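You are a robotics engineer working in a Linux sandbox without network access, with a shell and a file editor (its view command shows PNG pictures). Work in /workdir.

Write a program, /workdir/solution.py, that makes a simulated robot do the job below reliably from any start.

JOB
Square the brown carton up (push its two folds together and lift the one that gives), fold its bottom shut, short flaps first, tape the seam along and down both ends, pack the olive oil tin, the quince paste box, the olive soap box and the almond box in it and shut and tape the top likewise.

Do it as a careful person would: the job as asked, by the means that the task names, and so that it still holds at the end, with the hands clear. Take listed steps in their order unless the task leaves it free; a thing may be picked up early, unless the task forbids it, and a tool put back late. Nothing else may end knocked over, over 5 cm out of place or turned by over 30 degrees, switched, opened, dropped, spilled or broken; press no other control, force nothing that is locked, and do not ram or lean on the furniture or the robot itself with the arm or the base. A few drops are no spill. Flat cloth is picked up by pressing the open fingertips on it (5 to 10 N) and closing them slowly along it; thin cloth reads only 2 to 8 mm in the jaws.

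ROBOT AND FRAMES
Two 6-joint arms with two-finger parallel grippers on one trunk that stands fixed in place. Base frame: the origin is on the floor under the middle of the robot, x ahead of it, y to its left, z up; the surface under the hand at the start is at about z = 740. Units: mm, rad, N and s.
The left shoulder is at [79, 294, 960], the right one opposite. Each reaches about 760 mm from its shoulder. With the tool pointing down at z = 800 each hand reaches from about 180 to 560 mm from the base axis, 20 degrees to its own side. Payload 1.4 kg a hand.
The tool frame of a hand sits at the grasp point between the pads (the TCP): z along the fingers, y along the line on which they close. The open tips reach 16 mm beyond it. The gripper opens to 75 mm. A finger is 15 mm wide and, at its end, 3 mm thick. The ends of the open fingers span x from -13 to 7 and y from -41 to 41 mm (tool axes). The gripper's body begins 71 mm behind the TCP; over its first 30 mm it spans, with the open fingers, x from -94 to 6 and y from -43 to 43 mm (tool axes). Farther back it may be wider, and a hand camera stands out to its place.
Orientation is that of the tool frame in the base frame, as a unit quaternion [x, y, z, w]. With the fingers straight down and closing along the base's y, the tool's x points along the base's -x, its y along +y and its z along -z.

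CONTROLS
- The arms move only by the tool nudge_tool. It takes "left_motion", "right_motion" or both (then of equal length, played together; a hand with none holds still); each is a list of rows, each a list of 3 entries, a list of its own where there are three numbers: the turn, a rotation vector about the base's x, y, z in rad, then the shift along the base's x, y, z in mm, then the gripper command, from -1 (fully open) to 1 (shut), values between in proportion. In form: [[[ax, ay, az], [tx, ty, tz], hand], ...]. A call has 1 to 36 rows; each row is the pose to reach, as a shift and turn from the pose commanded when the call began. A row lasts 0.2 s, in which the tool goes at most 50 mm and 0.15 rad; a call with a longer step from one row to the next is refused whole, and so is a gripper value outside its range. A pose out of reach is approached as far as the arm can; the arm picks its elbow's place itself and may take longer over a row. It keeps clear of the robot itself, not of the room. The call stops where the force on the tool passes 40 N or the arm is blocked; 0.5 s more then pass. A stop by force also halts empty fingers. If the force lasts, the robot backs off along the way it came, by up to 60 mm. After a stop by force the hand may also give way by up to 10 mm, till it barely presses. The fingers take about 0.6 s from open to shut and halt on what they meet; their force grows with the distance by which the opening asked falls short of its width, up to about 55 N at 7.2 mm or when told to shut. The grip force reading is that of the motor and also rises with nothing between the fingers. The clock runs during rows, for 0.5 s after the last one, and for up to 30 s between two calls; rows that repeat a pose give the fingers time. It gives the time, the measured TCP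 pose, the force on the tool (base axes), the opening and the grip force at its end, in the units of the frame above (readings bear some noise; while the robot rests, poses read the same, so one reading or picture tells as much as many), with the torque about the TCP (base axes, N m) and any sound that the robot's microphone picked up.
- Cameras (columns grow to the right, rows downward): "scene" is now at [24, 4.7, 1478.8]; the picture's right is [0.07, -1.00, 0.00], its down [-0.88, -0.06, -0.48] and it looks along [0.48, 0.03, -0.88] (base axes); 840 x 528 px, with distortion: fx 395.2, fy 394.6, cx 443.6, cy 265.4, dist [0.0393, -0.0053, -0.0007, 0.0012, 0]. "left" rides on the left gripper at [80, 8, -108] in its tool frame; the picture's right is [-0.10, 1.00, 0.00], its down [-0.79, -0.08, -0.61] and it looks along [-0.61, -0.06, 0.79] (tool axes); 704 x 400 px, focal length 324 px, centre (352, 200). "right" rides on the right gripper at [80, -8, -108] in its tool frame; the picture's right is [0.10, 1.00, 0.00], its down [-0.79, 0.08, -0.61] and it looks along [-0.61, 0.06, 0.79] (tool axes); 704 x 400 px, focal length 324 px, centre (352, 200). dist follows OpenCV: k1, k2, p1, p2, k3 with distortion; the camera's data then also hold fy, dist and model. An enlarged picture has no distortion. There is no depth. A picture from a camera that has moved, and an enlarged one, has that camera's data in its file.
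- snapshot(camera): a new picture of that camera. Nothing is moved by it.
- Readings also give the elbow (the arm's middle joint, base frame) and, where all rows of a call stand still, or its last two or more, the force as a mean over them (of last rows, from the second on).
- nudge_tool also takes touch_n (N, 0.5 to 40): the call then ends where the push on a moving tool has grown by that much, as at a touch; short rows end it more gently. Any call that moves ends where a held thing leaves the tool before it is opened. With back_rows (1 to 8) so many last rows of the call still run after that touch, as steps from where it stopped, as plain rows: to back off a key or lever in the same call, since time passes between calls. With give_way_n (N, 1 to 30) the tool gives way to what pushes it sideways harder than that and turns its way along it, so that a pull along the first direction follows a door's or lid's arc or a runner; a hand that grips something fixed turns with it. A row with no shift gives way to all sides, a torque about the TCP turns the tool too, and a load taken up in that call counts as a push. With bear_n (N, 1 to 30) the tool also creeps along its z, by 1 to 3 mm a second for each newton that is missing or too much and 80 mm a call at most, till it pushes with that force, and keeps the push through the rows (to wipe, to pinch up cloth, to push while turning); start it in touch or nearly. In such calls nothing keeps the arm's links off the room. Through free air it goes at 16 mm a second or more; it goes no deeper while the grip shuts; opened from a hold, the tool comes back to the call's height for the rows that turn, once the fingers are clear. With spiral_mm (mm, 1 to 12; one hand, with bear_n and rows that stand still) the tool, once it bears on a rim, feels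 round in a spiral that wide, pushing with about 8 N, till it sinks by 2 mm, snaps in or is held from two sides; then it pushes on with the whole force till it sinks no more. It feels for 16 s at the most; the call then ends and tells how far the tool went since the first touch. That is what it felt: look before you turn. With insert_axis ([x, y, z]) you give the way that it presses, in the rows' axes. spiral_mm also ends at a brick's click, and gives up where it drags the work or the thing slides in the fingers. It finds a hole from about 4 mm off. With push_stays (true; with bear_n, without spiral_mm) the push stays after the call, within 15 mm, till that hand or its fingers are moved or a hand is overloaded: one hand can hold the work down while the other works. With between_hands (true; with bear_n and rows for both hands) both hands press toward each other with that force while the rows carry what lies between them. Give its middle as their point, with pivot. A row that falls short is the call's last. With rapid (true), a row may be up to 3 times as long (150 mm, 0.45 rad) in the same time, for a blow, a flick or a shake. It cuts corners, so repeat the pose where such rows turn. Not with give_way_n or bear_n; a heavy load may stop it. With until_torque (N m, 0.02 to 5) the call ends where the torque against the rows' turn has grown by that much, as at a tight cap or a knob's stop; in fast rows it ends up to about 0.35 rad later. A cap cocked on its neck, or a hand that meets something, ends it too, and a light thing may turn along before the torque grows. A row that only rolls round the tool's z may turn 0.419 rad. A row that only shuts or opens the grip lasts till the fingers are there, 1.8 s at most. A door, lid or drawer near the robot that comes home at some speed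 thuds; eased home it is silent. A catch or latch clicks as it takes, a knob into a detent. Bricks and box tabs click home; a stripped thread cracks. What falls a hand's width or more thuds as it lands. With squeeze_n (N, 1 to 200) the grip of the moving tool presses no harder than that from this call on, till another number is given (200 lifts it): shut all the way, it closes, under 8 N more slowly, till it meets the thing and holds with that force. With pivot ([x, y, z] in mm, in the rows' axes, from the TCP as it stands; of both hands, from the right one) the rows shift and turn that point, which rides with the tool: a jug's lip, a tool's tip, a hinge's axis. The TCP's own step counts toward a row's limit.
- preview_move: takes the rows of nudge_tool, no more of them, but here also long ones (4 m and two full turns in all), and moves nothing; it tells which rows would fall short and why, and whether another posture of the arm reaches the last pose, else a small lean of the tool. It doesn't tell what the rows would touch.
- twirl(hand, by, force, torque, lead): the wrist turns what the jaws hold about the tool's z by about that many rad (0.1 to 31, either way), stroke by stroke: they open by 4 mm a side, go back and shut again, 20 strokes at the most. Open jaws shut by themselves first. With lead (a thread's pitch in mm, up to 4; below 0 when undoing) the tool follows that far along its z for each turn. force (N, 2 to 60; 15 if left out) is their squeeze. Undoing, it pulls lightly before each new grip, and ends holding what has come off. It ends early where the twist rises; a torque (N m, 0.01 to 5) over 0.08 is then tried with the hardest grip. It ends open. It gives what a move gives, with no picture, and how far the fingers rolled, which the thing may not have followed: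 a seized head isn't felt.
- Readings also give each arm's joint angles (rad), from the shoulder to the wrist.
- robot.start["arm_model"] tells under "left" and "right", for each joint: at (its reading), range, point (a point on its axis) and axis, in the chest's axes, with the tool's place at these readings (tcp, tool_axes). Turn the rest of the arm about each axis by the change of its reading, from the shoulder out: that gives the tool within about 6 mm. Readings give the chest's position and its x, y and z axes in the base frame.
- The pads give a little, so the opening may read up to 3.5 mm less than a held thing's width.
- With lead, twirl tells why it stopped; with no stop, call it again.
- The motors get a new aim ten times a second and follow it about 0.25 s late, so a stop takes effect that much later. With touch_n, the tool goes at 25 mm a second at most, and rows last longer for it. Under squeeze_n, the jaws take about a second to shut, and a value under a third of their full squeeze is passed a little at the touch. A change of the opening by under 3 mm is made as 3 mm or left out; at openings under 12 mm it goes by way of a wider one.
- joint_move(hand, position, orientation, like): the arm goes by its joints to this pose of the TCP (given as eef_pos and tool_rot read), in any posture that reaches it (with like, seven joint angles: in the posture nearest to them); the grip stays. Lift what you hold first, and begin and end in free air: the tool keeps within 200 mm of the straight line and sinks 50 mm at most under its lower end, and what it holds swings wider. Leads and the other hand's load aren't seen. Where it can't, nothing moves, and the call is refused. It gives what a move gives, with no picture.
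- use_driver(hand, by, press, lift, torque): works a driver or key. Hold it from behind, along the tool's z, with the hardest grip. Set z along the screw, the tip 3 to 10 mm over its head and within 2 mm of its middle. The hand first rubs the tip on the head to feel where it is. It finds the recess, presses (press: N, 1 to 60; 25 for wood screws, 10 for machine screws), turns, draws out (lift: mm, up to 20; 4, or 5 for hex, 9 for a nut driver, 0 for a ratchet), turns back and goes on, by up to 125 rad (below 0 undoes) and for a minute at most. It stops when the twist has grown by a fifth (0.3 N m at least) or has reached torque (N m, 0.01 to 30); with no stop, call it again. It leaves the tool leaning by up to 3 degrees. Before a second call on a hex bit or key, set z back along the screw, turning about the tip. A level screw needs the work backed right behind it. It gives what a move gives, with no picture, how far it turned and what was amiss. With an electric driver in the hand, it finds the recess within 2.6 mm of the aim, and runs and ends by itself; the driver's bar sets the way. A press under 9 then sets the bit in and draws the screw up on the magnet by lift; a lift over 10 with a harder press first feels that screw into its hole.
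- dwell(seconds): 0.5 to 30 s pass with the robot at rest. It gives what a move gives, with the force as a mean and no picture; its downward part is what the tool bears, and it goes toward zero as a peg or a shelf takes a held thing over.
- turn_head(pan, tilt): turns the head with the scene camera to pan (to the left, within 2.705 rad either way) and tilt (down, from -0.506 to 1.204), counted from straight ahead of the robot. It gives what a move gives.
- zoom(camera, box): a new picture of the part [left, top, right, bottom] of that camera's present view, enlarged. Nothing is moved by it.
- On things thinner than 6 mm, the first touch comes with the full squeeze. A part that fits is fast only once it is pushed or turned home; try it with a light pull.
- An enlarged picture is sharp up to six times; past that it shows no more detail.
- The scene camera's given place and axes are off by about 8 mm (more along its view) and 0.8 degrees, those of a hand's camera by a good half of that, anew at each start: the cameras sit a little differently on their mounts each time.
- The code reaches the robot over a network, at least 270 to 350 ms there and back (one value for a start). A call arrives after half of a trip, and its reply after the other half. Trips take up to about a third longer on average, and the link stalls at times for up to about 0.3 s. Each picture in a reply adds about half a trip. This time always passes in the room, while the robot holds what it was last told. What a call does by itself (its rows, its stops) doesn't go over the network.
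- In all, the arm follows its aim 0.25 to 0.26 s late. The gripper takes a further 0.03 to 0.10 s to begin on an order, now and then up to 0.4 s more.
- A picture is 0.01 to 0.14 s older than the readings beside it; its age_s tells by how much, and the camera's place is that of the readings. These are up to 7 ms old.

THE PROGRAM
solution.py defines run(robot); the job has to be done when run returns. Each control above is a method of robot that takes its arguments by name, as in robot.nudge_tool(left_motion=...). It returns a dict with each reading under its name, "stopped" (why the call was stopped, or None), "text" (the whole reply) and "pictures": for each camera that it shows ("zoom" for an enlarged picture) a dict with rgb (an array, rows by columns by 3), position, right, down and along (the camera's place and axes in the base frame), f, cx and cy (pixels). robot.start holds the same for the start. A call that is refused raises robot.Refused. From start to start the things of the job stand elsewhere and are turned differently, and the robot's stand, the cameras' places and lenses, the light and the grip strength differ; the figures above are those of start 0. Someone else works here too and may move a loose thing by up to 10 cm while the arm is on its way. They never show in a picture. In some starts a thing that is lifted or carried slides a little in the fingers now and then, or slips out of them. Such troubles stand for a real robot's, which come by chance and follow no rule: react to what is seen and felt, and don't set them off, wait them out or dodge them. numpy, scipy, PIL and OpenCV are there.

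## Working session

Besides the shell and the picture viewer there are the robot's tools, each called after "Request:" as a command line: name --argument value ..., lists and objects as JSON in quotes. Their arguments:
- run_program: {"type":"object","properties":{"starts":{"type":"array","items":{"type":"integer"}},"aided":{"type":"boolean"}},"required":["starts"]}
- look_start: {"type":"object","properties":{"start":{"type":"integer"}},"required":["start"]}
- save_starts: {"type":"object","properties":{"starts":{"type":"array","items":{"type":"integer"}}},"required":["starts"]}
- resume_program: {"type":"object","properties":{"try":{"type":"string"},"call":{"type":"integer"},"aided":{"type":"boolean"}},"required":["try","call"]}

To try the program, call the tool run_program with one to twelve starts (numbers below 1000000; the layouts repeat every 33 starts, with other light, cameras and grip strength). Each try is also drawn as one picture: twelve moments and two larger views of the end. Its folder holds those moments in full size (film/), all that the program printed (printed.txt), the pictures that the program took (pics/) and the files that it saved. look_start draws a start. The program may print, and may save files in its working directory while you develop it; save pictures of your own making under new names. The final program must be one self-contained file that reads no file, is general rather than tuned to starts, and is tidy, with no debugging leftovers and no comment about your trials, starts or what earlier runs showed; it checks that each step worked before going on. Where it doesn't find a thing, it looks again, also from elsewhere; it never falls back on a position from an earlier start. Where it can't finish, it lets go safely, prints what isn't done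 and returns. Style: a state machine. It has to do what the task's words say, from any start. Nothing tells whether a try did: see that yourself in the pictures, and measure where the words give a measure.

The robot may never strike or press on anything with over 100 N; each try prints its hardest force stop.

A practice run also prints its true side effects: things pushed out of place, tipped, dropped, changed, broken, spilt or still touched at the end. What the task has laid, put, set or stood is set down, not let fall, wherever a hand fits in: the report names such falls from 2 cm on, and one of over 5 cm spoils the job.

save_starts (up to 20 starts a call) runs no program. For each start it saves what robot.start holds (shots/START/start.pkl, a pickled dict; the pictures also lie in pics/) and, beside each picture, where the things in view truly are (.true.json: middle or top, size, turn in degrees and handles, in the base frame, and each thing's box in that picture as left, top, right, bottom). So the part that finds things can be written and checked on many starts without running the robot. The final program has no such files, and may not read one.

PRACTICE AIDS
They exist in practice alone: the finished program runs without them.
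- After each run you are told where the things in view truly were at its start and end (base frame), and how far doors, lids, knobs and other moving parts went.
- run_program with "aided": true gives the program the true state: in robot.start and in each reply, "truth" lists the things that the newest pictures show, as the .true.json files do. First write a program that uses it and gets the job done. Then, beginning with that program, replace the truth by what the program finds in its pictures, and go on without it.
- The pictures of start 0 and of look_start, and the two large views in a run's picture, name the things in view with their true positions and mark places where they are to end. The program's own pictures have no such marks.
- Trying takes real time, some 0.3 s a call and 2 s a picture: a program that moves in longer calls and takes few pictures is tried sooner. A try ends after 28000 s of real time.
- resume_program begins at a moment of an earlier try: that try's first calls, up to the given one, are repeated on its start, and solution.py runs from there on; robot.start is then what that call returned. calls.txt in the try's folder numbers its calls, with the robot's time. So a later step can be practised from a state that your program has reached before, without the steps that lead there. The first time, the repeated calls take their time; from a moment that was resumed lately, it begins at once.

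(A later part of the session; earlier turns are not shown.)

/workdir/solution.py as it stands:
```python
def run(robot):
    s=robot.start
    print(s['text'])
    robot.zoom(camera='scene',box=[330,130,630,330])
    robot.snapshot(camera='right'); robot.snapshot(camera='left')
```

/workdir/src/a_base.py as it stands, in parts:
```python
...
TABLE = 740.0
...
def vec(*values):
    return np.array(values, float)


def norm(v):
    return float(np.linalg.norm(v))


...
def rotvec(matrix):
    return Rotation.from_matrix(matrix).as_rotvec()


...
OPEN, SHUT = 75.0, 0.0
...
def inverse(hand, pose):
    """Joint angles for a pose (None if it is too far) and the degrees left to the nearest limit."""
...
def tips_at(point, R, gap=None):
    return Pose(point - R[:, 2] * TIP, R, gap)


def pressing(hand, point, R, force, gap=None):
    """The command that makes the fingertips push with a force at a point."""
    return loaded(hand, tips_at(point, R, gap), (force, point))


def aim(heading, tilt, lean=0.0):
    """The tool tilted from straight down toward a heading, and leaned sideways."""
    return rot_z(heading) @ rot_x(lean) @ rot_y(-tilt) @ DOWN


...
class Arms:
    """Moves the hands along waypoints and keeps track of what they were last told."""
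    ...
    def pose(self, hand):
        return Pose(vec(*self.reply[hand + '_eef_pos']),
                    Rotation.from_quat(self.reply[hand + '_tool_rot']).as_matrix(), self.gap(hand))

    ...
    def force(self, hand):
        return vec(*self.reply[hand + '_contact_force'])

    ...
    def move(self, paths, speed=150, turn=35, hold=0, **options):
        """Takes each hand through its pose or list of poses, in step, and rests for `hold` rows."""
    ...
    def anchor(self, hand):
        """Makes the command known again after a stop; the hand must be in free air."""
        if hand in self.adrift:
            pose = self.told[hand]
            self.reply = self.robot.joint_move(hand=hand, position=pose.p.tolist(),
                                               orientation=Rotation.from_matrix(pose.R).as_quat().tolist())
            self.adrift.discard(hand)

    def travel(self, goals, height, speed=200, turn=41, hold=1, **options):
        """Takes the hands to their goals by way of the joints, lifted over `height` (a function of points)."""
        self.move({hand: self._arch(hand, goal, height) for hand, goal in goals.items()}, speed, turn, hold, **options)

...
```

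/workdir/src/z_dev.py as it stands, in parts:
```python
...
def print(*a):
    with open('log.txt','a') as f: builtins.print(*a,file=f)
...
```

Request:
resume_program --try "145_start60" --call 151

```text
start 60: the program ran to its end; ended at 375 s after 3 calls; force stops 0; side effects: produce carton back bottom is still touched; produce carton front bottom is still touched; picture: runs/149_start60/film.png
truly, at the start (base frame, mm): brown carton middle [500.0, -175.0, 742.0], turned -90.0 degrees; olive oil tin middle [359.0, 3.0, 759.0], turned -100.0 degrees; brown carton inside top [455.0, -175.0, 818.0], turned -90.0 degrees; quince paste box middle [402.0, 192.0, 756.0], turned -66.0 degrees; olive soap box middle [584.0, -6.0, 755.0], turned 63.0 degrees; almond box middle [535.0, 148.0, 759.0], turned 9.0 degrees; brown carton front bottom flap middle [411.0, -175.0, 742.0], turned to 0.0 degrees (shut 90.0, open 0.0); brown carton left bottom flap middle [415.0, -140.0, 748.0], turned to 0.0 degrees (shut 90.0, open 0.0); brown carton back bottom flap middle [411.0, -325.0, 751.0], turned to 0.0 degrees (shut 90.0, open 0.0); brown carton left wall middle [500.0, -140.0, 748.0], turned to 2.0 degrees (shut 90.0, open 0.0); brown carton back wall middle [500.0, -325.0, 751.0], turned to 178.0 degrees (shut 90.0, open 0.0); brown carton left top flap middle [585.0, -140.0, 748.0], turned to 0.0 degrees (shut 90.0, open 0.0); brown carton front top flap middle [589.0, -175.0, 742.0], turned to 0.0 degrees (shut 90.0, open 0.0); brown carton back top flap middle [589.0, -325.0, 751.0], turned to 0.0 degrees (shut 90.0, open 0.0); spindle block middle [450.0, 788.0, 755.0], turned -90.0 degrees; steel press disc middle [610.0, 796.0, 806.0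], turned 0.0 degrees
truly, at the end (base frame, mm): brown carton middle [418.0, -63.0, 866.0], turned -80.0 degrees; olive oil tin middle [366.0, 342.0, 759.0], turned 88.0 degrees; quince paste box middle [340.0, 222.0, 756.0], turned -1.0 degrees; olive soap box middle [552.0, 330.0, 755.0], turned 96.0 degrees; almond box middle [458.0, 289.0, 759.0], turned -92.0 degrees; brown carton left bottom flap middle [479.0, 19.0, 912.0], turned to 95.2 degrees (shut 90.0, open 0.0); brown carton front bottom flap middle [451.0, -58.0, 933.0], turned to 67.1 degrees (shut 90.0, open 0.0); brown carton left wall middle [475.0, 57.0, 868.0], turned to 87.6 degrees (shut 90.0, open 0.0); brown carton back bottom flap middle [537.0, -49.0, 941.0], turned to 57.8 degrees (shut 90.0, open 0.0); brown carton back wall middle [571.0, -43.0, 870.0], turned to 92.4 degrees (shut 90.0, open 0.0); brown carton right bottom flap middle [508.0, -126.0, 913.0], turned to 94.1 degrees (shut 90.0, open 0.0); brown carton left top flap middle [478.0, 57.0, 784.0], turned to 0.9 degrees (shut 90.0, open 0.0); brown carton front top flap middle [421.0, -63.0, 778.0], turned to 0.5 degrees (shut 90.0, open 0.0); brown carton back top flap middle [572.0, -43.0, 782.0], turned to 1.2 degrees (shut 90.0, open 0.0)
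truly, parts that move: brown carton front bottom flap turns from 90 (shut) to 0 (open) degrees: 0 at the start, 0 to 67.5 on the way, 67.1 at the end; brown carton left bottom flap turns from 90 (shut) to 0 (open) degrees: 0 at the start, 0 to 95.2 on the way, 95.2 at the end; brown carton back bottom flap turns from 90 (shut) to 0 (open) degrees: 0 at the start, 0 to 59 on the way, 57.8 at the end; brown carton left wall turns from 90 (shut) to 0 (open) degrees: 2 at the start, 2 to 88 on the way, 87.6 at the end; brown carton back wall turns from 90 (shut) to 0 (open) degrees: 178 at the start, 92 to 178 on the way, 92.4 at the end; brown carton left top flap turns from 90 (shut) to 0 (open) degrees: 0 at the start, 0 to 0.9 on the way, 0.9 at the end; brown carton front top flap turns from 90 (shut) to 0 (open) degrees: 0 at the start, 0 to 3.2 on the way, 0.5 at the end; brown carton back top flap turns from 90 (shut) to 0 (open) degrees: 0 at the start, 0 to 1.2 on the way, 1.2 at the end
t: 372.6
left_eef_pos: [514.2, 50.4, 944.2]
left_tool_rot: [0.663, 0.343, -0.057, 0.663]
left_contact_force: [0.6, 0.9, 0.5]
left_torque: [-0.13, -0.01, -0.1]
left_grip_width: 2.6
left_grip_force: 51.3
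left_joint angles: [0.307, 0.48, 0.0, 2.211, -0.944, 0.707, -1.141]
left_elbow: [194.9, 257.1, 1194.1]
right_eef_pos: [445.7, -7.9, 940.1]
right_tool_rot: [-0.072, 0.898, 0.05, 0.431]
right_contact_force: [-2.1, -0.1, 1.6]
right_torque: [0.03, -0.08, -0.04]
right_grip_width: 0.0
right_grip_force: 39.3
right_joint angles: [0.759, 0.311, 0.0, 1.833, 0.182, 2.002, 0.41]
right_elbow: [132.8, -230.9, 1211.1]
left joints allow a turn about the tool's z of: [0.873, -3.142]
right joints allow a turn about the tool's z of: [1.571, -2.443]
chest position: [-0.0, 0.1, 960.1]
chest axes: [[1.0, 0.0, 0.0], [0.0, 1.0, 0.0], [0.0, 0.0, 1.0]]
head pan, tilt: [0.0, 0.96]
stops so far: 1
stopped in row 3 (right hand): the arm was blocked; the commanded pose is now the measured one
```

```bash
cd /workdir; cat src/a_base.py > solution.py; cat >> solution.py <<'E'
def run(robot):
    np.set_printoptions(suppress=True,precision=2)
    arms=Arms(robot); H=lambda p: np.full(len(p),TABLE+120)
    for tilt,step in ((48,1.3),(25,1.3),(48,4)):
        R=aim(0,tilt); p=vec(470,-400,TABLE)
        arms.travel({'right':tips_at(p+Z*60,R,SHUT)},H); arms.anchor('right')
        arms.move({'right':tips_at(p,R,SHUT)},speed=60,hold=1)
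        try:
            for f in np.arange(6,24,step):
                c=pressing('right',p,R,-Z*f,SHUT)
                try: arms.move({'right':c},speed=60,hold=1)
                finally: print(tilt,round(f,1),'lag',round(norm(c.p-arms.pose('right').p)),'rot',round(norm(rotvec(c.R@arms.pose('right').R.T)),3),'dq',np.radians(inverse('right',c)[0]-inverse('right',arms.pose('right'))[0]),arms.force('right'))
        except Trouble as t: print(t)
        arms.move({'right':tips_at(p+Z*60,R,SHUT)})
    raise SystemExit
E
sed -i 's/    raise SystemExit//' solution.py
```

```text
(no output)
```

Request:
resume_program --try "145_start60" --call 3

```text
start 60: the program ran to its end; ended at 69 s after 37 calls; force stops 0; side effects: none; picture: runs/150_start60/film.png
truly, at the start (base frame, mm): brown carton middle [500.0, -175.0, 742.0], turned -90.0 degrees; olive oil tin middle [359.0, 3.0, 759.0], turned -100.0 degrees; brown carton inside top [455.0, -175.0, 818.0], turned -90.0 degrees; quince paste box middle [402.0, 192.0, 756.0], turned -66.0 degrees; olive soap box middle [584.0, -6.0, 755.0], turned 63.0 degrees; almond box middle [535.0, 148.0, 759.0], turned 9.0 degrees; brown carton front bottom flap middle [411.0, -175.0, 742.0], turned to 0.0 degrees (shut 90.0, open 0.0); brown carton left bottom flap middle [415.0, -140.0, 748.0], turned to 0.0 degrees (shut 90.0, open 0.0); brown carton back bottom flap middle [411.0, -325.0, 751.0], turned to 0.0 degrees (shut 90.0, open 0.0); brown carton left wall middle [500.0, -140.0, 748.0], turned to 2.0 degrees (shut 90.0, open 0.0); brown carton back wall middle [500.0, -325.0, 751.0], turned to 178.0 degrees (shut 90.0, open 0.0); brown carton left top flap middle [585.0, -140.0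, 748.0], turned to 0.0 degrees (shut 90.0, open 0.0); brown carton front top flap middle [589.0, -175.0, 742.0], turned to 0.0 degrees (shut 90.0, open 0.0); brown carton back top flap middle [589.0, -325.0, 751.0], turned to 0.0 degrees (shut 90.0, open 0.0); spindle block middle [450.0, 788.0, 755.0], turned -90.0 degrees; steel press disc middle [610.0, 796.0, 806.0], turned 0.0 degrees
truly, at the end (base frame, mm): brown carton middle [516.0, -179.0, 742.0], turned -102.0 degrees; olive oil tin middle [359.0, 3.0, 759.0], turned -100.0 degrees; brown carton inside top [472.0, -170.0, 818.0], turned -102.0 degrees; quince paste box middle [402.0, 192.0, 756.0], turned -66.0 degrees; olive soap box middle [584.0, -6.0, 755.0], turned 63.0 degrees; almond box middle [535.0, 148.0, 759.0], turned 9.0 degrees; brown carton back wall middle [484.0, -326.0, 751.0], turned to 178.0 degrees (shut 90.0, open 0.0); brown carton back bottom flap middle [397.0, -307.0, 751.0], turned to 0.0 degrees (shut 90.0, open 0.0); brown carton back top flap middle [570.0, -345.0, 751.0], turned to 0.0 degrees (shut 90.0, open 0.0); green tape gun middle [524.0, -586.0, 769.0], turned 10.0 degrees; brown carton front bottom flap middle [429.0, -160.0, 742.0], turned to 0.0 degrees (shut 90.0, open 0.0); brown carton front top flap middle [602.0, -198.0, 742.0], turned to -0.0 degrees (shut 90.0, open 0.0); brown carton left wall middle [523.0, -145.0, 748.0], turned to 2.0 degrees (shut 90.0, open 0.0); brown carton left bottom flap middle [440.0, -127.0, 748.0], turned to 0.0 degrees (shut 90.0, open 0.0); brown carton left top flap middle [606.0, -163.0, 748.0], turned to 0.0 degrees (shut 90.0, open 0.0); spindle block middle [450.0, 788.0, 755.0], turned -90.0 degrees
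truly, parts that move: brown carton front bottom flap turns from 90 (shut) to 0 (open) degrees: 0 at the start, 0 to 0 on the way, 0 at the end; brown carton left bottom flap turns from 90 (shut) to 0 (open) degrees: 0 at the start, 0 to 0 on the way, 0 at the end; brown carton back bottom flap turns from 90 (shut) to 0 (open) degrees: 0 at the start, 0 to 0 on the way, 0 at the end; brown carton left wall turns from 90 (shut) to 0 (open) degrees: 2 at the start, 2 to 2 on the way, 2 at the end; brown carton back wall turns from 90 (shut) to 0 (open) degrees: 178 at the start, 178 to 178 on the way, 178 at the end; brown carton left top flap turns from 90 (shut) to 0 (open) degrees: 0 at the start, 0 to 0 on the way, 0 at the end; brown carton front top flap turns from 90 (shut) to 0 (open) degrees: 0 at the start, 0 to 0 on the way, -0 at the end; brown carton back top flap turns from 90 (shut) to 0 (open) degrees: 0 at the start, 0 to 0 on the way, 0 at the end
48 6.0 lag 43 rot 0.14 dq [0.01 0.04 0.01 0.09 0.02 0.01] [-2.4  1.1  5.5]
48 7.3 lag 52 rot 0.17 dq [0.01 0.05 0.02 0.1  0.02 0.01] [-1.   1.1  6.1]
48 8.6 lag 61 rot 0.197 dq [0.01 0.06 0.02 0.12 0.02 0.01] [0.  0.1 7.3]
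48 9.9 lag 71 rot 0.229 dq [0.01 0.06 0.03 0.14 0.03 0.01] [-0.1  0.3  8.7]
48 11.2 lag 79 rot 0.256 dq [0.01 0.07 0.03 0.15 0.03 0.01] [-0.2  0.7 11. ]
48 12.5 lag 87 rot 0.289 dq [0.01 0.07 0.03 0.18 0.03 0.01] [-0.3  0.1 12.5]
48 13.8 lag 96 rot 0.316 dq [0.01 0.08 0.04 0.2  0.03 0.01] [ 0.8 -0.1 12.1]
48 15.1 lag 105 rot 0.345 dq [0.01 0.08 0.04 0.22 0.03 0.01] [-0.4  0.1 13.4]
48 16.4 lag 123 rot 0.423 dq [0.01 0.09 0.04 0.29 0.03 0.01] [ 0.3 -0.5 -0.5]
stopped in row 2 (right hand): the arm was blocked (hand on something outside); the commanded pose is now the measured one
25 6.0 lag 34 rot 0.1 dq [ 0.    0.04  0.02  0.04  0.   -0.  ] [-0.7 -0.5  8.6]
25 7.3 lag 40 rot 0.117 dq [ 0.    0.05  0.02  0.05  0.01 -0.  ] [-1.8  0.9  8.8]
25 8.6 lag 46 rot 0.138 dq [-0.    0.06  0.02  0.06 -0.   -0.  ] [-1.8  0.6 10.4]
25 9.9 lag 52 rot 0.154 dq [ 0.    0.06  0.03  0.06  0.   -0.  ] [-1.4  0.4 10.8]
25 11.2 lag 58 rot 0.173 dq [ 0.    0.07  0.03  0.07  0.   -0.  ] [-1.7 -1.2 13.3]
25 12.5 lag 64 rot 0.192 dq [ 0.    0.07  0.03  0.08  0.   -0.  ] [-1.5  0.6 14.3]
25 13.8 lag 70 rot 0.21 dq [ 0.    0.08  0.04  0.09  0.01 -0.  ] [-0.7  0.3 15.8]
25 15.1 lag 76 rot 0.231 dq [ 0.    0.09  0.04  0.1   0.01 -0.  ] [-1.2 -0.5 17.1]
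25 16.4 lag 81 rot 0.242 dq [-0.    0.09  0.05  0.1   0.01 -0.  ] [-1.2  0.7 18.5]
25 17.7 lag 87 rot 0.261 dq [ 0.    0.1   0.05  0.11  0.01 -0.  ] [-2.   0.9 20.2]
25 19.0 lag 93 rot 0.278 dq [-0.    0.1   0.06  0.12  0.01 -0.  ] [-3.1  0.7 20.5]
25 20.3 lag 97 rot 0.293 dq [-0.    0.11  0.06  0.13  0.01 -0.  ] [-2.6  1.6 23.6]
25 21.6 lag 103 rot 0.31 dq [-0.    0.12  0.07  0.13  0.01 -0.  ] [-1.3  0.2 23.9]
25 22.9 lag 106 rot 0.323 dq [ 0.    0.12  0.07  0.13  0.01 -0.  ] [-1.1  0.9 24.3]
48 6 lag 44 rot 0.137 dq [-0.    0.04  0.02  0.08  0.   -0.  ] [-0.7  0.2  6.8]
48 10 lag 73 rot 0.232 dq [-0.    0.05  0.03  0.14  0.01 -0.  ] [0.6 0.1 9.9]
48 14 lag 99 rot 0.324 dq [0.   0.07 0.04 0.21 0.02 0.  ] [-0.5 -0.9 13.3]
48 18 lag 136 rot 0.462 dq [0.   0.09 0.05 0.32 0.02 0.01] [ 1.6 -0.7 -0.1]
stopped in row 4 (right hand): the arm was blocked (hand on something outside); the commanded pose is now the measured one
```

```bash
cd /workdir; cat src/b_pic.py src/c_find.py src/d_eyes.py
```

```text
# ---------------------------------------------------------------------------------------------- pictures

class Picture:
    """A picture with its camera. `mount` corrects the camera's pose: a shift and a turn in its own axes."""

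    def __init__(self, data, mount=np.zeros(6)):
        self.data = data
        self.rgb = np.asarray(data['rgb'])
        axes = np.array([data['right'], data['down'], data['along']], float).T
        self.eye = vec(*data['position']) + axes @ mount[:3]
        self.axes = axes @ Rotation.from_rotvec(mount[3:], degrees=True).as_matrix()
        self.focal = vec(data['f'], data.get('fy', data['f']))
        self.centre = vec(data['cx'], data['cy'])
        self.lens = np.array(data.get('dist', np.zeros(5)), float)

    def project(self, points):
        d = (np.asarray(points) - self.eye) @ self.axes
        x, y = (np.clip(d[..., k] / np.maximum(d[..., 2], 1), -2, 2) for k in (0, 1))
        k1, k2, p1, p2, k3 = self.lens
        r = x * x + y * y
        scale = 1 + r * (k1 + r * (k2 + r * k3))
        return self.centre + self.focal * np.stack([x * scale + 2 * p1 * x * y + p2 * (r + 2 * x * x),
                                                    y * scale + p1 * (r + 2 * y * y) + 2 * p2 * x * y], -1)

    def rays(self, pixels):
        flat = cv2.undistortPoints(((np.reshape(pixels, (-1, 1, 2)) - self.centre) / self.focal), np.eye(3), self.lens)
        return np.c_[flat[:, 0], np.ones(len(flat))] @ self.axes.T

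    def on_level(self, pixels, z):
        rays = self.rays(pixels)
        return self.eye + rays * (z - self.eye[2]) / rays[:, 2:]

    def inside(self, pixels, border=1):
        return np.all((pixels >= border) & (pixels < vec(*self.rgb.shape[1::-1]) - 1 - border), -1)

    def sample(self, points, image=None):
        """The picture's colours (or another image's values) at points in space; black outside."""
        pixels = self.project(points).astype(np.float32)
        flat = pixels.reshape(-1, pixels.shape[-2], 2)
        values = cv2.remap(self.rgb if image is None else image, flat, None, cv2.INTER_LINEAR)
        return values.reshape(pixels.shape[:-1] + values.shape[2:])


class Grid:
    """A raster over the table, seen from above: rows run toward the robot and columns to its right."""

    def __init__(self, far, near, left, right, step):
        self.corner, self.step = vec(far, left), step
        self.xy = np.stack(np.meshgrid(np.arange(far, near, -step), np.arange(left, right, -step), indexing='ij'), -1)

    def level(self, z):
        return np.concatenate([self.xy, np.full(self.xy.shape[:2] + (1,), z)], -1)

    def point(self, pixels):
        return self.corner - np.asarray(pixels, float)[..., ::-1] * self.step

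    def pixel(self, xy):
        return ((self.corner - np.asarray(xy)[..., :2]) / self.step)[..., ::-1]


def chroma(rgb):
    rgb = rgb.astype(np.float32) + 10
    return np.log(rgb[..., [0, 2]] / rgb[..., 1:2])


def rise(value, low, high):
    return np.clip((value - low) / (high - low), 0, 1)


def disc(size):
    return cv2.getStructuringElement(cv2.MORPH_ELLIPSE, (int(size) | 1,) * 2)


WHITE_FROM_TABLE = vec(0.28, 0.06)
BENCH = Grid(1000, 150, 700, -900, 4)


def white_point(picture):
    """The chroma of white in this light, taken from the green table."""
    top = picture.sample(Grid(750, 350, 300, -500, 4).level(TABLE))
    colours = chroma(top[(top.max(-1) < 230) & (top.max(-1) > 40)])
    return np.median(colours[colours[:, 0] < -0.1], 0) + WHITE_FROM_TABLE


class View(Picture):
    """A picture that tells for each pixel, from 0 to 1, how well it fits the colours of the job."""

    def __init__(self, data, mount, white):
        super().__init__(data, mount)
        smooth = cv2.GaussianBlur(self.rgb, (0, 0), 0.8)
        red, blue = np.moveaxis(chroma(smooth) - white.astype(np.float32), -1, 0)
        self.hue, self.strength = np.degrees(np.arctan2(blue, red)) % 360, np.hypot(red, blue)
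        self.value = smooth.max(-1).astype(np.float32)
        self.burnt = rise(smooth.min(-1).astype(np.float32), 225, 245)
        self.table = self.tinted(165, 214, 0.09) * (1 - rise(self.strength, 0.5, 0.6))
        self.warm = self.tinted(268, 350, 0.13)
        self.pale = (1 - rise(self.strength, 0.1, 0.16)) * rise(self.value, 110, 140) * (1 - self.table)

    def tinted(self, low, high, strength):
        return (rise(self.hue, low - 5, low + 5) * rise(self.hue, high + 5, high - 5)
                * rise(self.strength, strength * 0.8, strength * 1.2) * rise(self.value, 15, 30))

    def mm(self, point):
        """Pixels to a millimetre at a point."""
        return self.focal[0] / ((point - self.eye) @ self.axes[:, 2])

    def cover(self, solids):
        """The window of the picture round some convex solids, and which of its pixels they cover."""
        outlines = [cv2.convexHull(np.round(self.project(points) * 8).astype(np.int32)) for points in solids]
        corners = np.concatenate(outlines)[:, 0] // 8
        size = np.array(self.rgb.shape[1::-1])
        low = np.clip(corners.min(0), 0, size - 1)
        high = np.clip(corners.max(0) + 2, low + 1, size)
        mask = np.zeros((high - low)[::-1], np.uint8)
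        for outline in outlines:
            cv2.fillConvexPoly(mask, outline - (low * 8).astype(np.int32), 1, shift=3)
        return np.s_[low[1]:high[1], low[0]:high[0]], mask

    def mask(self, solids, grow=0):
        full = np.zeros(self.rgb.shape[:2], np.uint8)
        if len(solids):
            window, mask = self.cover(solids)
            full[window] = mask
        return cv2.dilate(full, disc(2 * grow + 1)).astype(np.float32)

    def total(self, weights, solids):
        window, mask = self.cover(solids)
        return cv2.mean(weights[window], mask)[0] * cv2.countNonZero(mask)

    def share(self, weights, solids):
        window, mask = self.cover(solids)
        return cv2.mean(weights[window], mask)[0]

    def bared(self, before, solids):
        """The width of a band across the solids in which the table shows now, and did not before."""
        inner = self.mask(solids)
        change = np.abs(cv2.blur(self.rgb.astype(np.float32) - before.rgb, (5, 5))).max(-1)
        area = np.sum(inner * self.table * (1 - before.tinted(160, 214, 0.05)) * rise(change, 8, 16))
        return area / np.sqrt(max(inner.sum(), 1)) / self.mm(solids[0][0])

    def around(self, weights, solids, width):
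        """The mean weight in a band of some millimetres round the solids."""
        pixels = self.mm(solids[0][0])
        band = self.mask(solids, (width + 3) * pixels) - self.mask(solids, 3 * pixels)
        return float(np.sum(band * weights) / max(band.sum(), 1))


def climb(score, start, steps, rounds):
    """A local maximum of score, by steps along each parameter that are halved from round to round."""
    best, steps = np.array(start, float), np.array(steps, float)
    top = score(best)
    for _ in range(rounds):
        for _ in range(12):
            before = top
            for step in np.diag(steps)[steps > 0]:
                for trial in (best + step, best - step):
                    value = score(trial)
                    if value > top:
                        best, top = trial, value
                        break
            if top == before:
                break
        steps /= 2
    return top, best


def best_of(score, starts, steps, keep=4, rounds=5):
    """The best maximum that is reached from the most promising starts."""
    starts = sorted(starts, key=lambda start: -score(np.array(start, float)))[:keep]
    rough = max((climb(score, start, steps, 2) for start in starts), key=lambda result: result[0])
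    return climb(score, rough[1], np.array(steps) / 2, rounds - 1)[1]


def peaks(view, weights, z, size, count):
    """The places, at a height, round which most weight lies within a size."""
    dense = cv2.GaussianBlur(view.sample(BENCH.level(z), weights), (0, 0), size / BENCH.step / 3)
    found = []
    for _ in range(count):
        _, top, _, pixel = cv2.minMaxLoc(dense)
        if top > 0.05:
            found.append(BENCH.point(pixel))
            cv2.circle(dense, pixel, int(size / BENCH.step), 0, -1)
    return found


def block(low, high):
    return np.array([(x, y, z) for x in (low[0], high[0]) for y in (low[1], high[1]) for z in (low[2], high[2])], float)


def placed(place, solids):
    return [points @ place.R.T + vec(place.x, place.y, 0) for points in solids]


# ---------------------------------------------------------------------------------------------- table

def find_table(view):
    """The table's near left corner."""
    green = (view.sample(BENCH.level(TABLE), view.table) > 0.5).astype(np.uint8)
    green = cv2.morphologyEx(cv2.morphologyEx(green, cv2.MORPH_CLOSE, disc(3)), cv2.MORPH_OPEN, disc(9))
    labels, _ = ndimage.label(green)
    sizes = np.bincount(labels.ravel())[1:] * BENCH.step ** 2
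    top = np.isin(labels, np.flatnonzero(sizes > 200 ** 2) + 1)
    if not top.any():
        raise Trouble('the table is not in sight')
    near = np.percentile(np.where(top, BENCH.xy[..., 0], np.inf).min(0)[top.any(0)], 45)
    left = np.median(np.where(top, BENCH.xy[..., 1], -np.inf).max(1)[top.any(1) & (BENCH.xy[:, 0, 0] > near)])
    return vec(near, left)


def card_patch(left, right, low, high):
    """A part of the leaning card, counted from the middle of its foot."""
    return np.array([(0.83 * up, y, TABLE + up) for y in (left, right) for up in (low, high)])


CARD = card_patch(230, -230, -9, 243)
DRAWINGS = [card_patch(y + 37, y - 37, *row) for y in (-155, -51, 51, 155) for row in ((26, 66), (133, 177))]


def find_card(view, hidden):
    """The corners of the card with the drawings that stands behind the work, if there is one."""
    drawn = view.warm * (1 - hidden) - 0.6
    paper = 0.2 * view.pale - view.table - hidden

    def score(values):
        place = Place(*values)
        return 3 * view.total(drawn, placed(place, DRAWINGS)) + view.total(paper, placed(place, [CARD]))

    starts = [(x, y, 0) for x in range(600, 900, 30) for y in range(-450, 100, 35)]
    place = Place(*best_of(score, starts, (16, 16, 5), keep=8))
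    return placed(place, [CARD]) if view.share(drawn, placed(place, DRAWINGS)) > 0 else []


# ---------------------------------------------------------------------------------------------- goods

class Good(NamedTuple):
    name: str
    length: float
    width: float
    height: float

    def solid(self):
        return block((-self.length / 2, -self.width / 2, TABLE), (self.length / 2, self.width / 2, TABLE + self.height))

    def on_edge(self):
        return self._replace(width=self.height, height=self.width)


TIN = Good('olive oil tin', 114, 55, 38)
QUINCE = Good('quince paste box', 90, 56, 32)
SOAP = Good('olive soap box', 80, 52, 30)
ALMOND = Good('almond box', 88, 54, 38)
GOODS = (TIN, QUINCE, SOAP, ALMOND)


def good_colour(view, good):
    if good.name == ALMOND.name:
        return view.tinted(100, 160, 0.15)
    if good.name == TIN.name:
        return np.maximum(view.tinted(214, 270, 0.17), view.tinted(206, 270, 0.11) * rise(view.value, 150, 170))
    if good.name == QUINCE.name:
        return view.tinted(275, 355, 0.38)
    bright = np.maximum(view.pale, view.burnt)
    glare = cv2.morphologyEx(bright, cv2.MORPH_OPEN, disc(80 * view.mm(vec(500, 0, TABLE))))
    cream = view.tinted(245, 350, 0.08) * (1 - rise(view.strength, 0.36, 0.46))
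    return np.maximum(bright * (1 - cv2.dilate(glare, disc(9))), cream)


def find_good(view, good, hidden, seeds=None):
    """Where a good lies on the table. Pixels in `hidden` belong to other things."""
    own = good_colour(view, good) * (1 - hidden)
    weights = own - view.table * (1 - own) * (1 - hidden)

    def solids(values):
        return placed(Place(*values), [good.solid()])

    def fit(seed):
        values = best_of(lambda v: view.total(weights, solids(v)),
                         [(*seed, yaw) for yaw in range(0, 180, 15)], (10, 10, 12), keep=3)
        lettering = min(view.share(view.pale * (1 - own), solids(values)), 0.2)
        grade = view.share(weights, solids(values)) + lettering - view.around(own, solids(values), 12)
        return grade, Place(*values)

    if seeds is None:
        seeds = peaks(view, own, TABLE + good.height / 2, good.length, 5)
    return max(map(fit, seeds), default=(0, None), key=lambda result: result[0])


# ---------------------------------------------------------------------------------------------- tape gun

def drum(x, y, radius, half):
    return np.array([(x + radius * cos(a), y + radius * sin(a), z) for a in range(0, 360, 20) for z in (-half, half)])


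# The gun's axes: the origin in the middle of its roller, x along the handle, y toward the roll's side.
ROLL, HUB, ROLLER = drum(106, 62, 54, 25), drum(106, 62, 37, 25), drum(0, 0, 13, 28)
HANDLE = block((166, 26, -16), (291, 50, 16))
BAND = np.concatenate([drum(0, 0, 13, 24), drum(100, 10, 1, 24), drum(61, 92, 1, 24)])
GUN_HEIGHT, GUN_CENTRE = 769.0, (141, -51)


def lying_gun(place):
    """The roller's place and the axes of a gun that lies on its side."""
    return vec(place.x, place.y, GUN_HEIGHT), place.R @ rot_x(180)


def gun_solids(place):
    roller, G = lying_gun(place)
    return [roller + points @ G.T for points in (ROLL, HANDLE, ROLLER)]


def find_gun(view, hidden):
    """The gun on the table: the place of its roller, turned along its handle."""
    orange = view.tinted(275, 355, 0.25) * (1 - hidden)
    green = view.tinted(185, 240, 0.34) * (1 - hidden)
    dark = rise(view.value, 90, 60) * (1 - view.table)
    plain = view.table * (1 - green)
    parts = ((orange - plain, ROLL), (2 * (green - orange), HUB[::2]), (green - plain, HANDLE), (dark - plain, ROLLER))

    def origin(values):
        return Place(*values).shifted(-106, 62)

    def solids(values, points):
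        roller, G = lying_gun(origin(values))
        return [roller + points @ G.T]

    def fit(seed):
        values = best_of(lambda v: sum(view.total(weights, solids(v, points)) for weights, points in parts),
                         [(*seed, yaw) for yaw in range(0, 360, 10)], (10, 10, 8), keep=3)
        return min(view.share(parts[0][0], solids(values, ROLL)) * 1.5, view.share(parts[2][0], solids(values, HANDLE))), origin(values)

    return max(map(fit, peaks(view, orange, GUN_HEIGHT, 110, 3)), default=(0, None), key=lambda result: result[0])


def find_roller(view, roller, G):
    """Where the roller of the held gun is, beginning from where it should be. The depth is taken as given."""
    orange = view.tinted(275, 355, 0.45)
    weights = orange - (1 - orange) * rise(view.value, 45, 70) - 0.2
    ray = unit(roller - view.eye)
    across = unit(np.cross(ray, Z))

    def origin(values):
        return roller + across * values[0] + np.cross(ray, across) * values[1]

    def solids(values):
        return [origin(values) + points @ (rot(ray, values[2]) @ G).T for points in (ROLL, BAND)]

    starts = [(x, y, 0) for x in range(-50, 51, 10) for y in range(-50, 51, 10)]
    values = best_of(lambda v: view.total(weights, solids(v)[:1]) + 2 * view.total(weights, solids(v)[1:]), starts, (5, 5, 3))
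    return view.share(orange, solids(values)[1:]), origin(values)


# ---------------------------------------------------------------------------------------------- carton

# The carton's axes: y along its length. Its flaps are listed as near, far, left and right, and their angles
# count from upright (0) to shut (90).
HALF_LONG, HALF_WIDE, FLAP = 113.5, 78.0, 75.0
INWARD = (X, -X, -Y, Y)
FLAT = block((-126, -187, TABLE + 5), (126, 187, TABLE + 7))
SLITS = [block((x, 35, TABLE + 9), (x + 70, 39, TABLE + 9)) for x in (-123, 53)]
ON_SIDE = [block((-125, -HALF_LONG, TABLE), (53, HALF_LONG, TABLE + 2 * HALF_WIDE))]


def sleeve(opening):
    """The lying carton, opened up to an angle (90 is square)."""
    bottom = block((-125, -HALF_LONG, TABLE), (125, HALF_LONG, TABLE))[::2]
    return [np.concatenate([bottom, bottom + 2 * HALF_WIDE * (Z * sin(opening) - Y * cos(opening))])]


def flap(index, top, angle):
    """The corners of a flap: the two on its hinge, then the two on its free edge."""
    inward = INWARD[index]
    depth, half = (HALF_WIDE - 1, HALF_LONG - 3) if index < 2 else (HALF_LONG - 1, HALF_WIDE - 4)
    hinge, along = Z * top - inward * depth, np.cross(Z, inward) * half
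    edge = hinge + (Z * cos(angle) + inward * sin(angle)) * FLAP
    return np.array([hinge - along, hinge + along, edge + along, edge - along])


def standing(top, angles):
    return [block((-HALF_WIDE, -HALF_LONG, TABLE), (HALF_WIDE, HALF_LONG, top)),
            *(flap(index, top, angle) for index, angle in enumerate(angles))]


def fit_carton(view, hidden, shape, starts, steps=()):
    """Fits the outline of shape(*values) to the picture. Gives a grade, the place and the values."""
    own = view.warm * (1 - hidden)
    weights = own - view.table * (1 - hidden) - view.pale * (1 - view.burnt)

    def solids(values):
        return placed(Place(*values[:3]), shape(*values[3:]))

    values = best_of(lambda v: view.total(weights, solids(v)), starts, (12, 12, 6, *steps), rounds=6)
    spoilt = view.share(view.table, solids(values)) + view.around(own, solids(values), 15)
    seen = view.share(np.maximum(view.warm, view.burnt), solids(values))
    return seen - 2 * spoilt, Place(*values[:3]), values[3:]


def tape_holds(view, carton, hinge):
    """Whether the tape, which is of a stronger colour than the card, lies along the seam and well down the left end."""
    def strength(x, y, z):
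        return ndimage.map_coordinates(view.strength, view.project(carton.at(x, y, hinge + z)[None])[:, ::-1].T, order=1)[0]

    def excess(y, z):
        return min(strength(x, y, z) for x in (-6, 6)) - min(strength(x, y, z) for x in (-55, 55))

    return (all(excess(y, 4) > 0.07 for y in range(-104, 105, 13))
            and all(excess(HALF_LONG, z) > 0.18 for z in (-16, -24, -32)))


def find_flat(view, hidden):
    """The flat carton: its middle, turned so that y points to the fold of the upper short wall."""
    brown = view.warm * (1 - hidden) * (1 - rise(view.strength, 0.42, 0.55))
    starts = [(*seed, yaw) for seed in peaks(view, brown, TABLE, 300, 3) for yaw in range(0, 180, 10)]
    if not starts:
        return 0, None
    grade, place, _ = fit_carton(view, hidden, lambda: [FLAT], starts)
    place = min((place, place.shifted(0, 0, 180)), key=lambda p: view.share(view.value, placed(p, SLITS)))
    return grade, place._replace(yaw=wrap(place.yaw))


# ---------------------------------------------------------------------------------------------- cameras

GRAIN = Grid(950, 180, 500, -700, 2)
HEAD_TILT = 0.96


def matches(first, second):
    """The pixels at which two pictures show the same specks of the table."""
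    level = GRAIN.level(TABLE)
    tops = [picture.sample(level).astype(np.float32) for picture in (first, second)]
    logs = [np.log(top.mean(2) + 8) for top in tops]
    a, b = (np.clip(128 + 300 * (cv2.GaussianBlur(g, (0, 0), 1) - cv2.GaussianBlur(g, (0, 0), 6)), 0, 255)
            .astype(np.uint8) for g in logs)
    red, green, blue = np.moveaxis(tops[0], -1, 0)
    table = ((green > red * 1.12) & (blue > red * 1.05) & (green > blue * 0.95)).astype(np.float32)
    usable = cv2.blur(table, (17, 17)) > 0.8
    for picture in (first, second):
        usable &= picture.inside(picture.project(level), 15)
    specks = cv2.goodFeaturesToTrack(a, 400, 0.02, 6, mask=usable.astype(np.uint8), blockSize=7)
    if specks is None:
        raise Trouble('the table is not in sight')
    there, found, _ = cv2.calcOpticalFlowPyrLK(a, b, specks, None, winSize=(17, 17), maxLevel=2)
    back, again, _ = cv2.calcOpticalFlowPyrLK(b, a, there, None, winSize=(17, 17), maxLevel=2)
    good = (found & again).ravel().astype(bool) & (np.linalg.norm((back - specks)[:, 0], axis=1) < 0.3)
    return [picture.project(np.c_[GRAIN.point(pixels[good, 0]), np.full(good.sum(), TABLE)])
            for picture, pixels in ((first, specks), (second, there))]


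def find_mount(first, others):
    """How the scene camera sits on the head, from pictures of the table with the head turned."""
    pairs = [matches(first, other) for other in others]

    def misfit(mount):
        base = Picture(first.data, mount)
        errors = [(Picture(other.data, mount).project(base.on_level(here, TABLE)) - there).ravel()
                  for other, (here, there) in zip(others, pairs) if len(here)]
        return np.concatenate(errors + [0.3 * mount / vec(8, 8, 12, 1, 1, 1)])

    rough = least_squares(misfit, np.zeros(6), loss='soft_l1', f_scale=0.3).x
    return least_squares(misfit, rough, loss='cauchy', f_scale=0.3).x


class Eyes:
    """Takes pictures with the scene camera."""

    def __init__(self, robot):
        self.robot = robot
        self.mount = np.zeros(6)
        self.white = self.head = self.whole = self.box = self.last = None

    def picture(self, pan, tilt=HEAD_TILT):
        if self.head != (pan, tilt):
            self.robot.turn_head(pan=pan, tilt=tilt)
            self.head = pan, tilt
        self.whole = Picture(self.robot.snapshot(camera='scene')['pictures']['scene'], self.mount)
        return self.whole

    def calibrate(self):
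        self.mount = np.zeros(6)
        *others, first = (self.picture(*head) for head in ((0.5, 1.07), (-0.5, 1.07), (0.0, 0.75), (0.0, 1.07)))
        self.mount = find_mount(first, others)
        self.white = white_point(first)

    def view(self, pan=0.0):
        self.box, self.last = None, View(self.picture(pan).data, self.mount, self.white)
        return self.last

    def close_up(self, points, border=40):
        """An enlarged view that shows the points and some millimetres round them."""
        points = np.concatenate([points + shift for shift in block([-border] * 3, [border] * 3)])
        for pan in (0.0, np.radians(bearing(points.mean(0)))):
            if self.head != (pan, HEAD_TILT):
                self.picture(pan)
            pixels = self.whole.project(points)
            if self.whole.inside(pixels).all():
                break
        frame = vec(*self.whole.rgb.shape[1::-1])
        size = frame * np.clip(np.max(np.ptp(pixels, axis=0) / frame), 0.2, 1)
        low = np.clip((pixels.min(0) + pixels.max(0) - size) / 2, 0, frame - size)
        self.box = [int(value) for value in (*low, *(low + size))]
        return self.again()

    def again(self):
        """The last view, taken anew."""
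        if not self.box:
            return self.view(self.head[0])
        self.last = View(self.robot.zoom(camera='scene', box=self.box)['pictures']['zoom'], self.mount, self.white)
        return self.last
```

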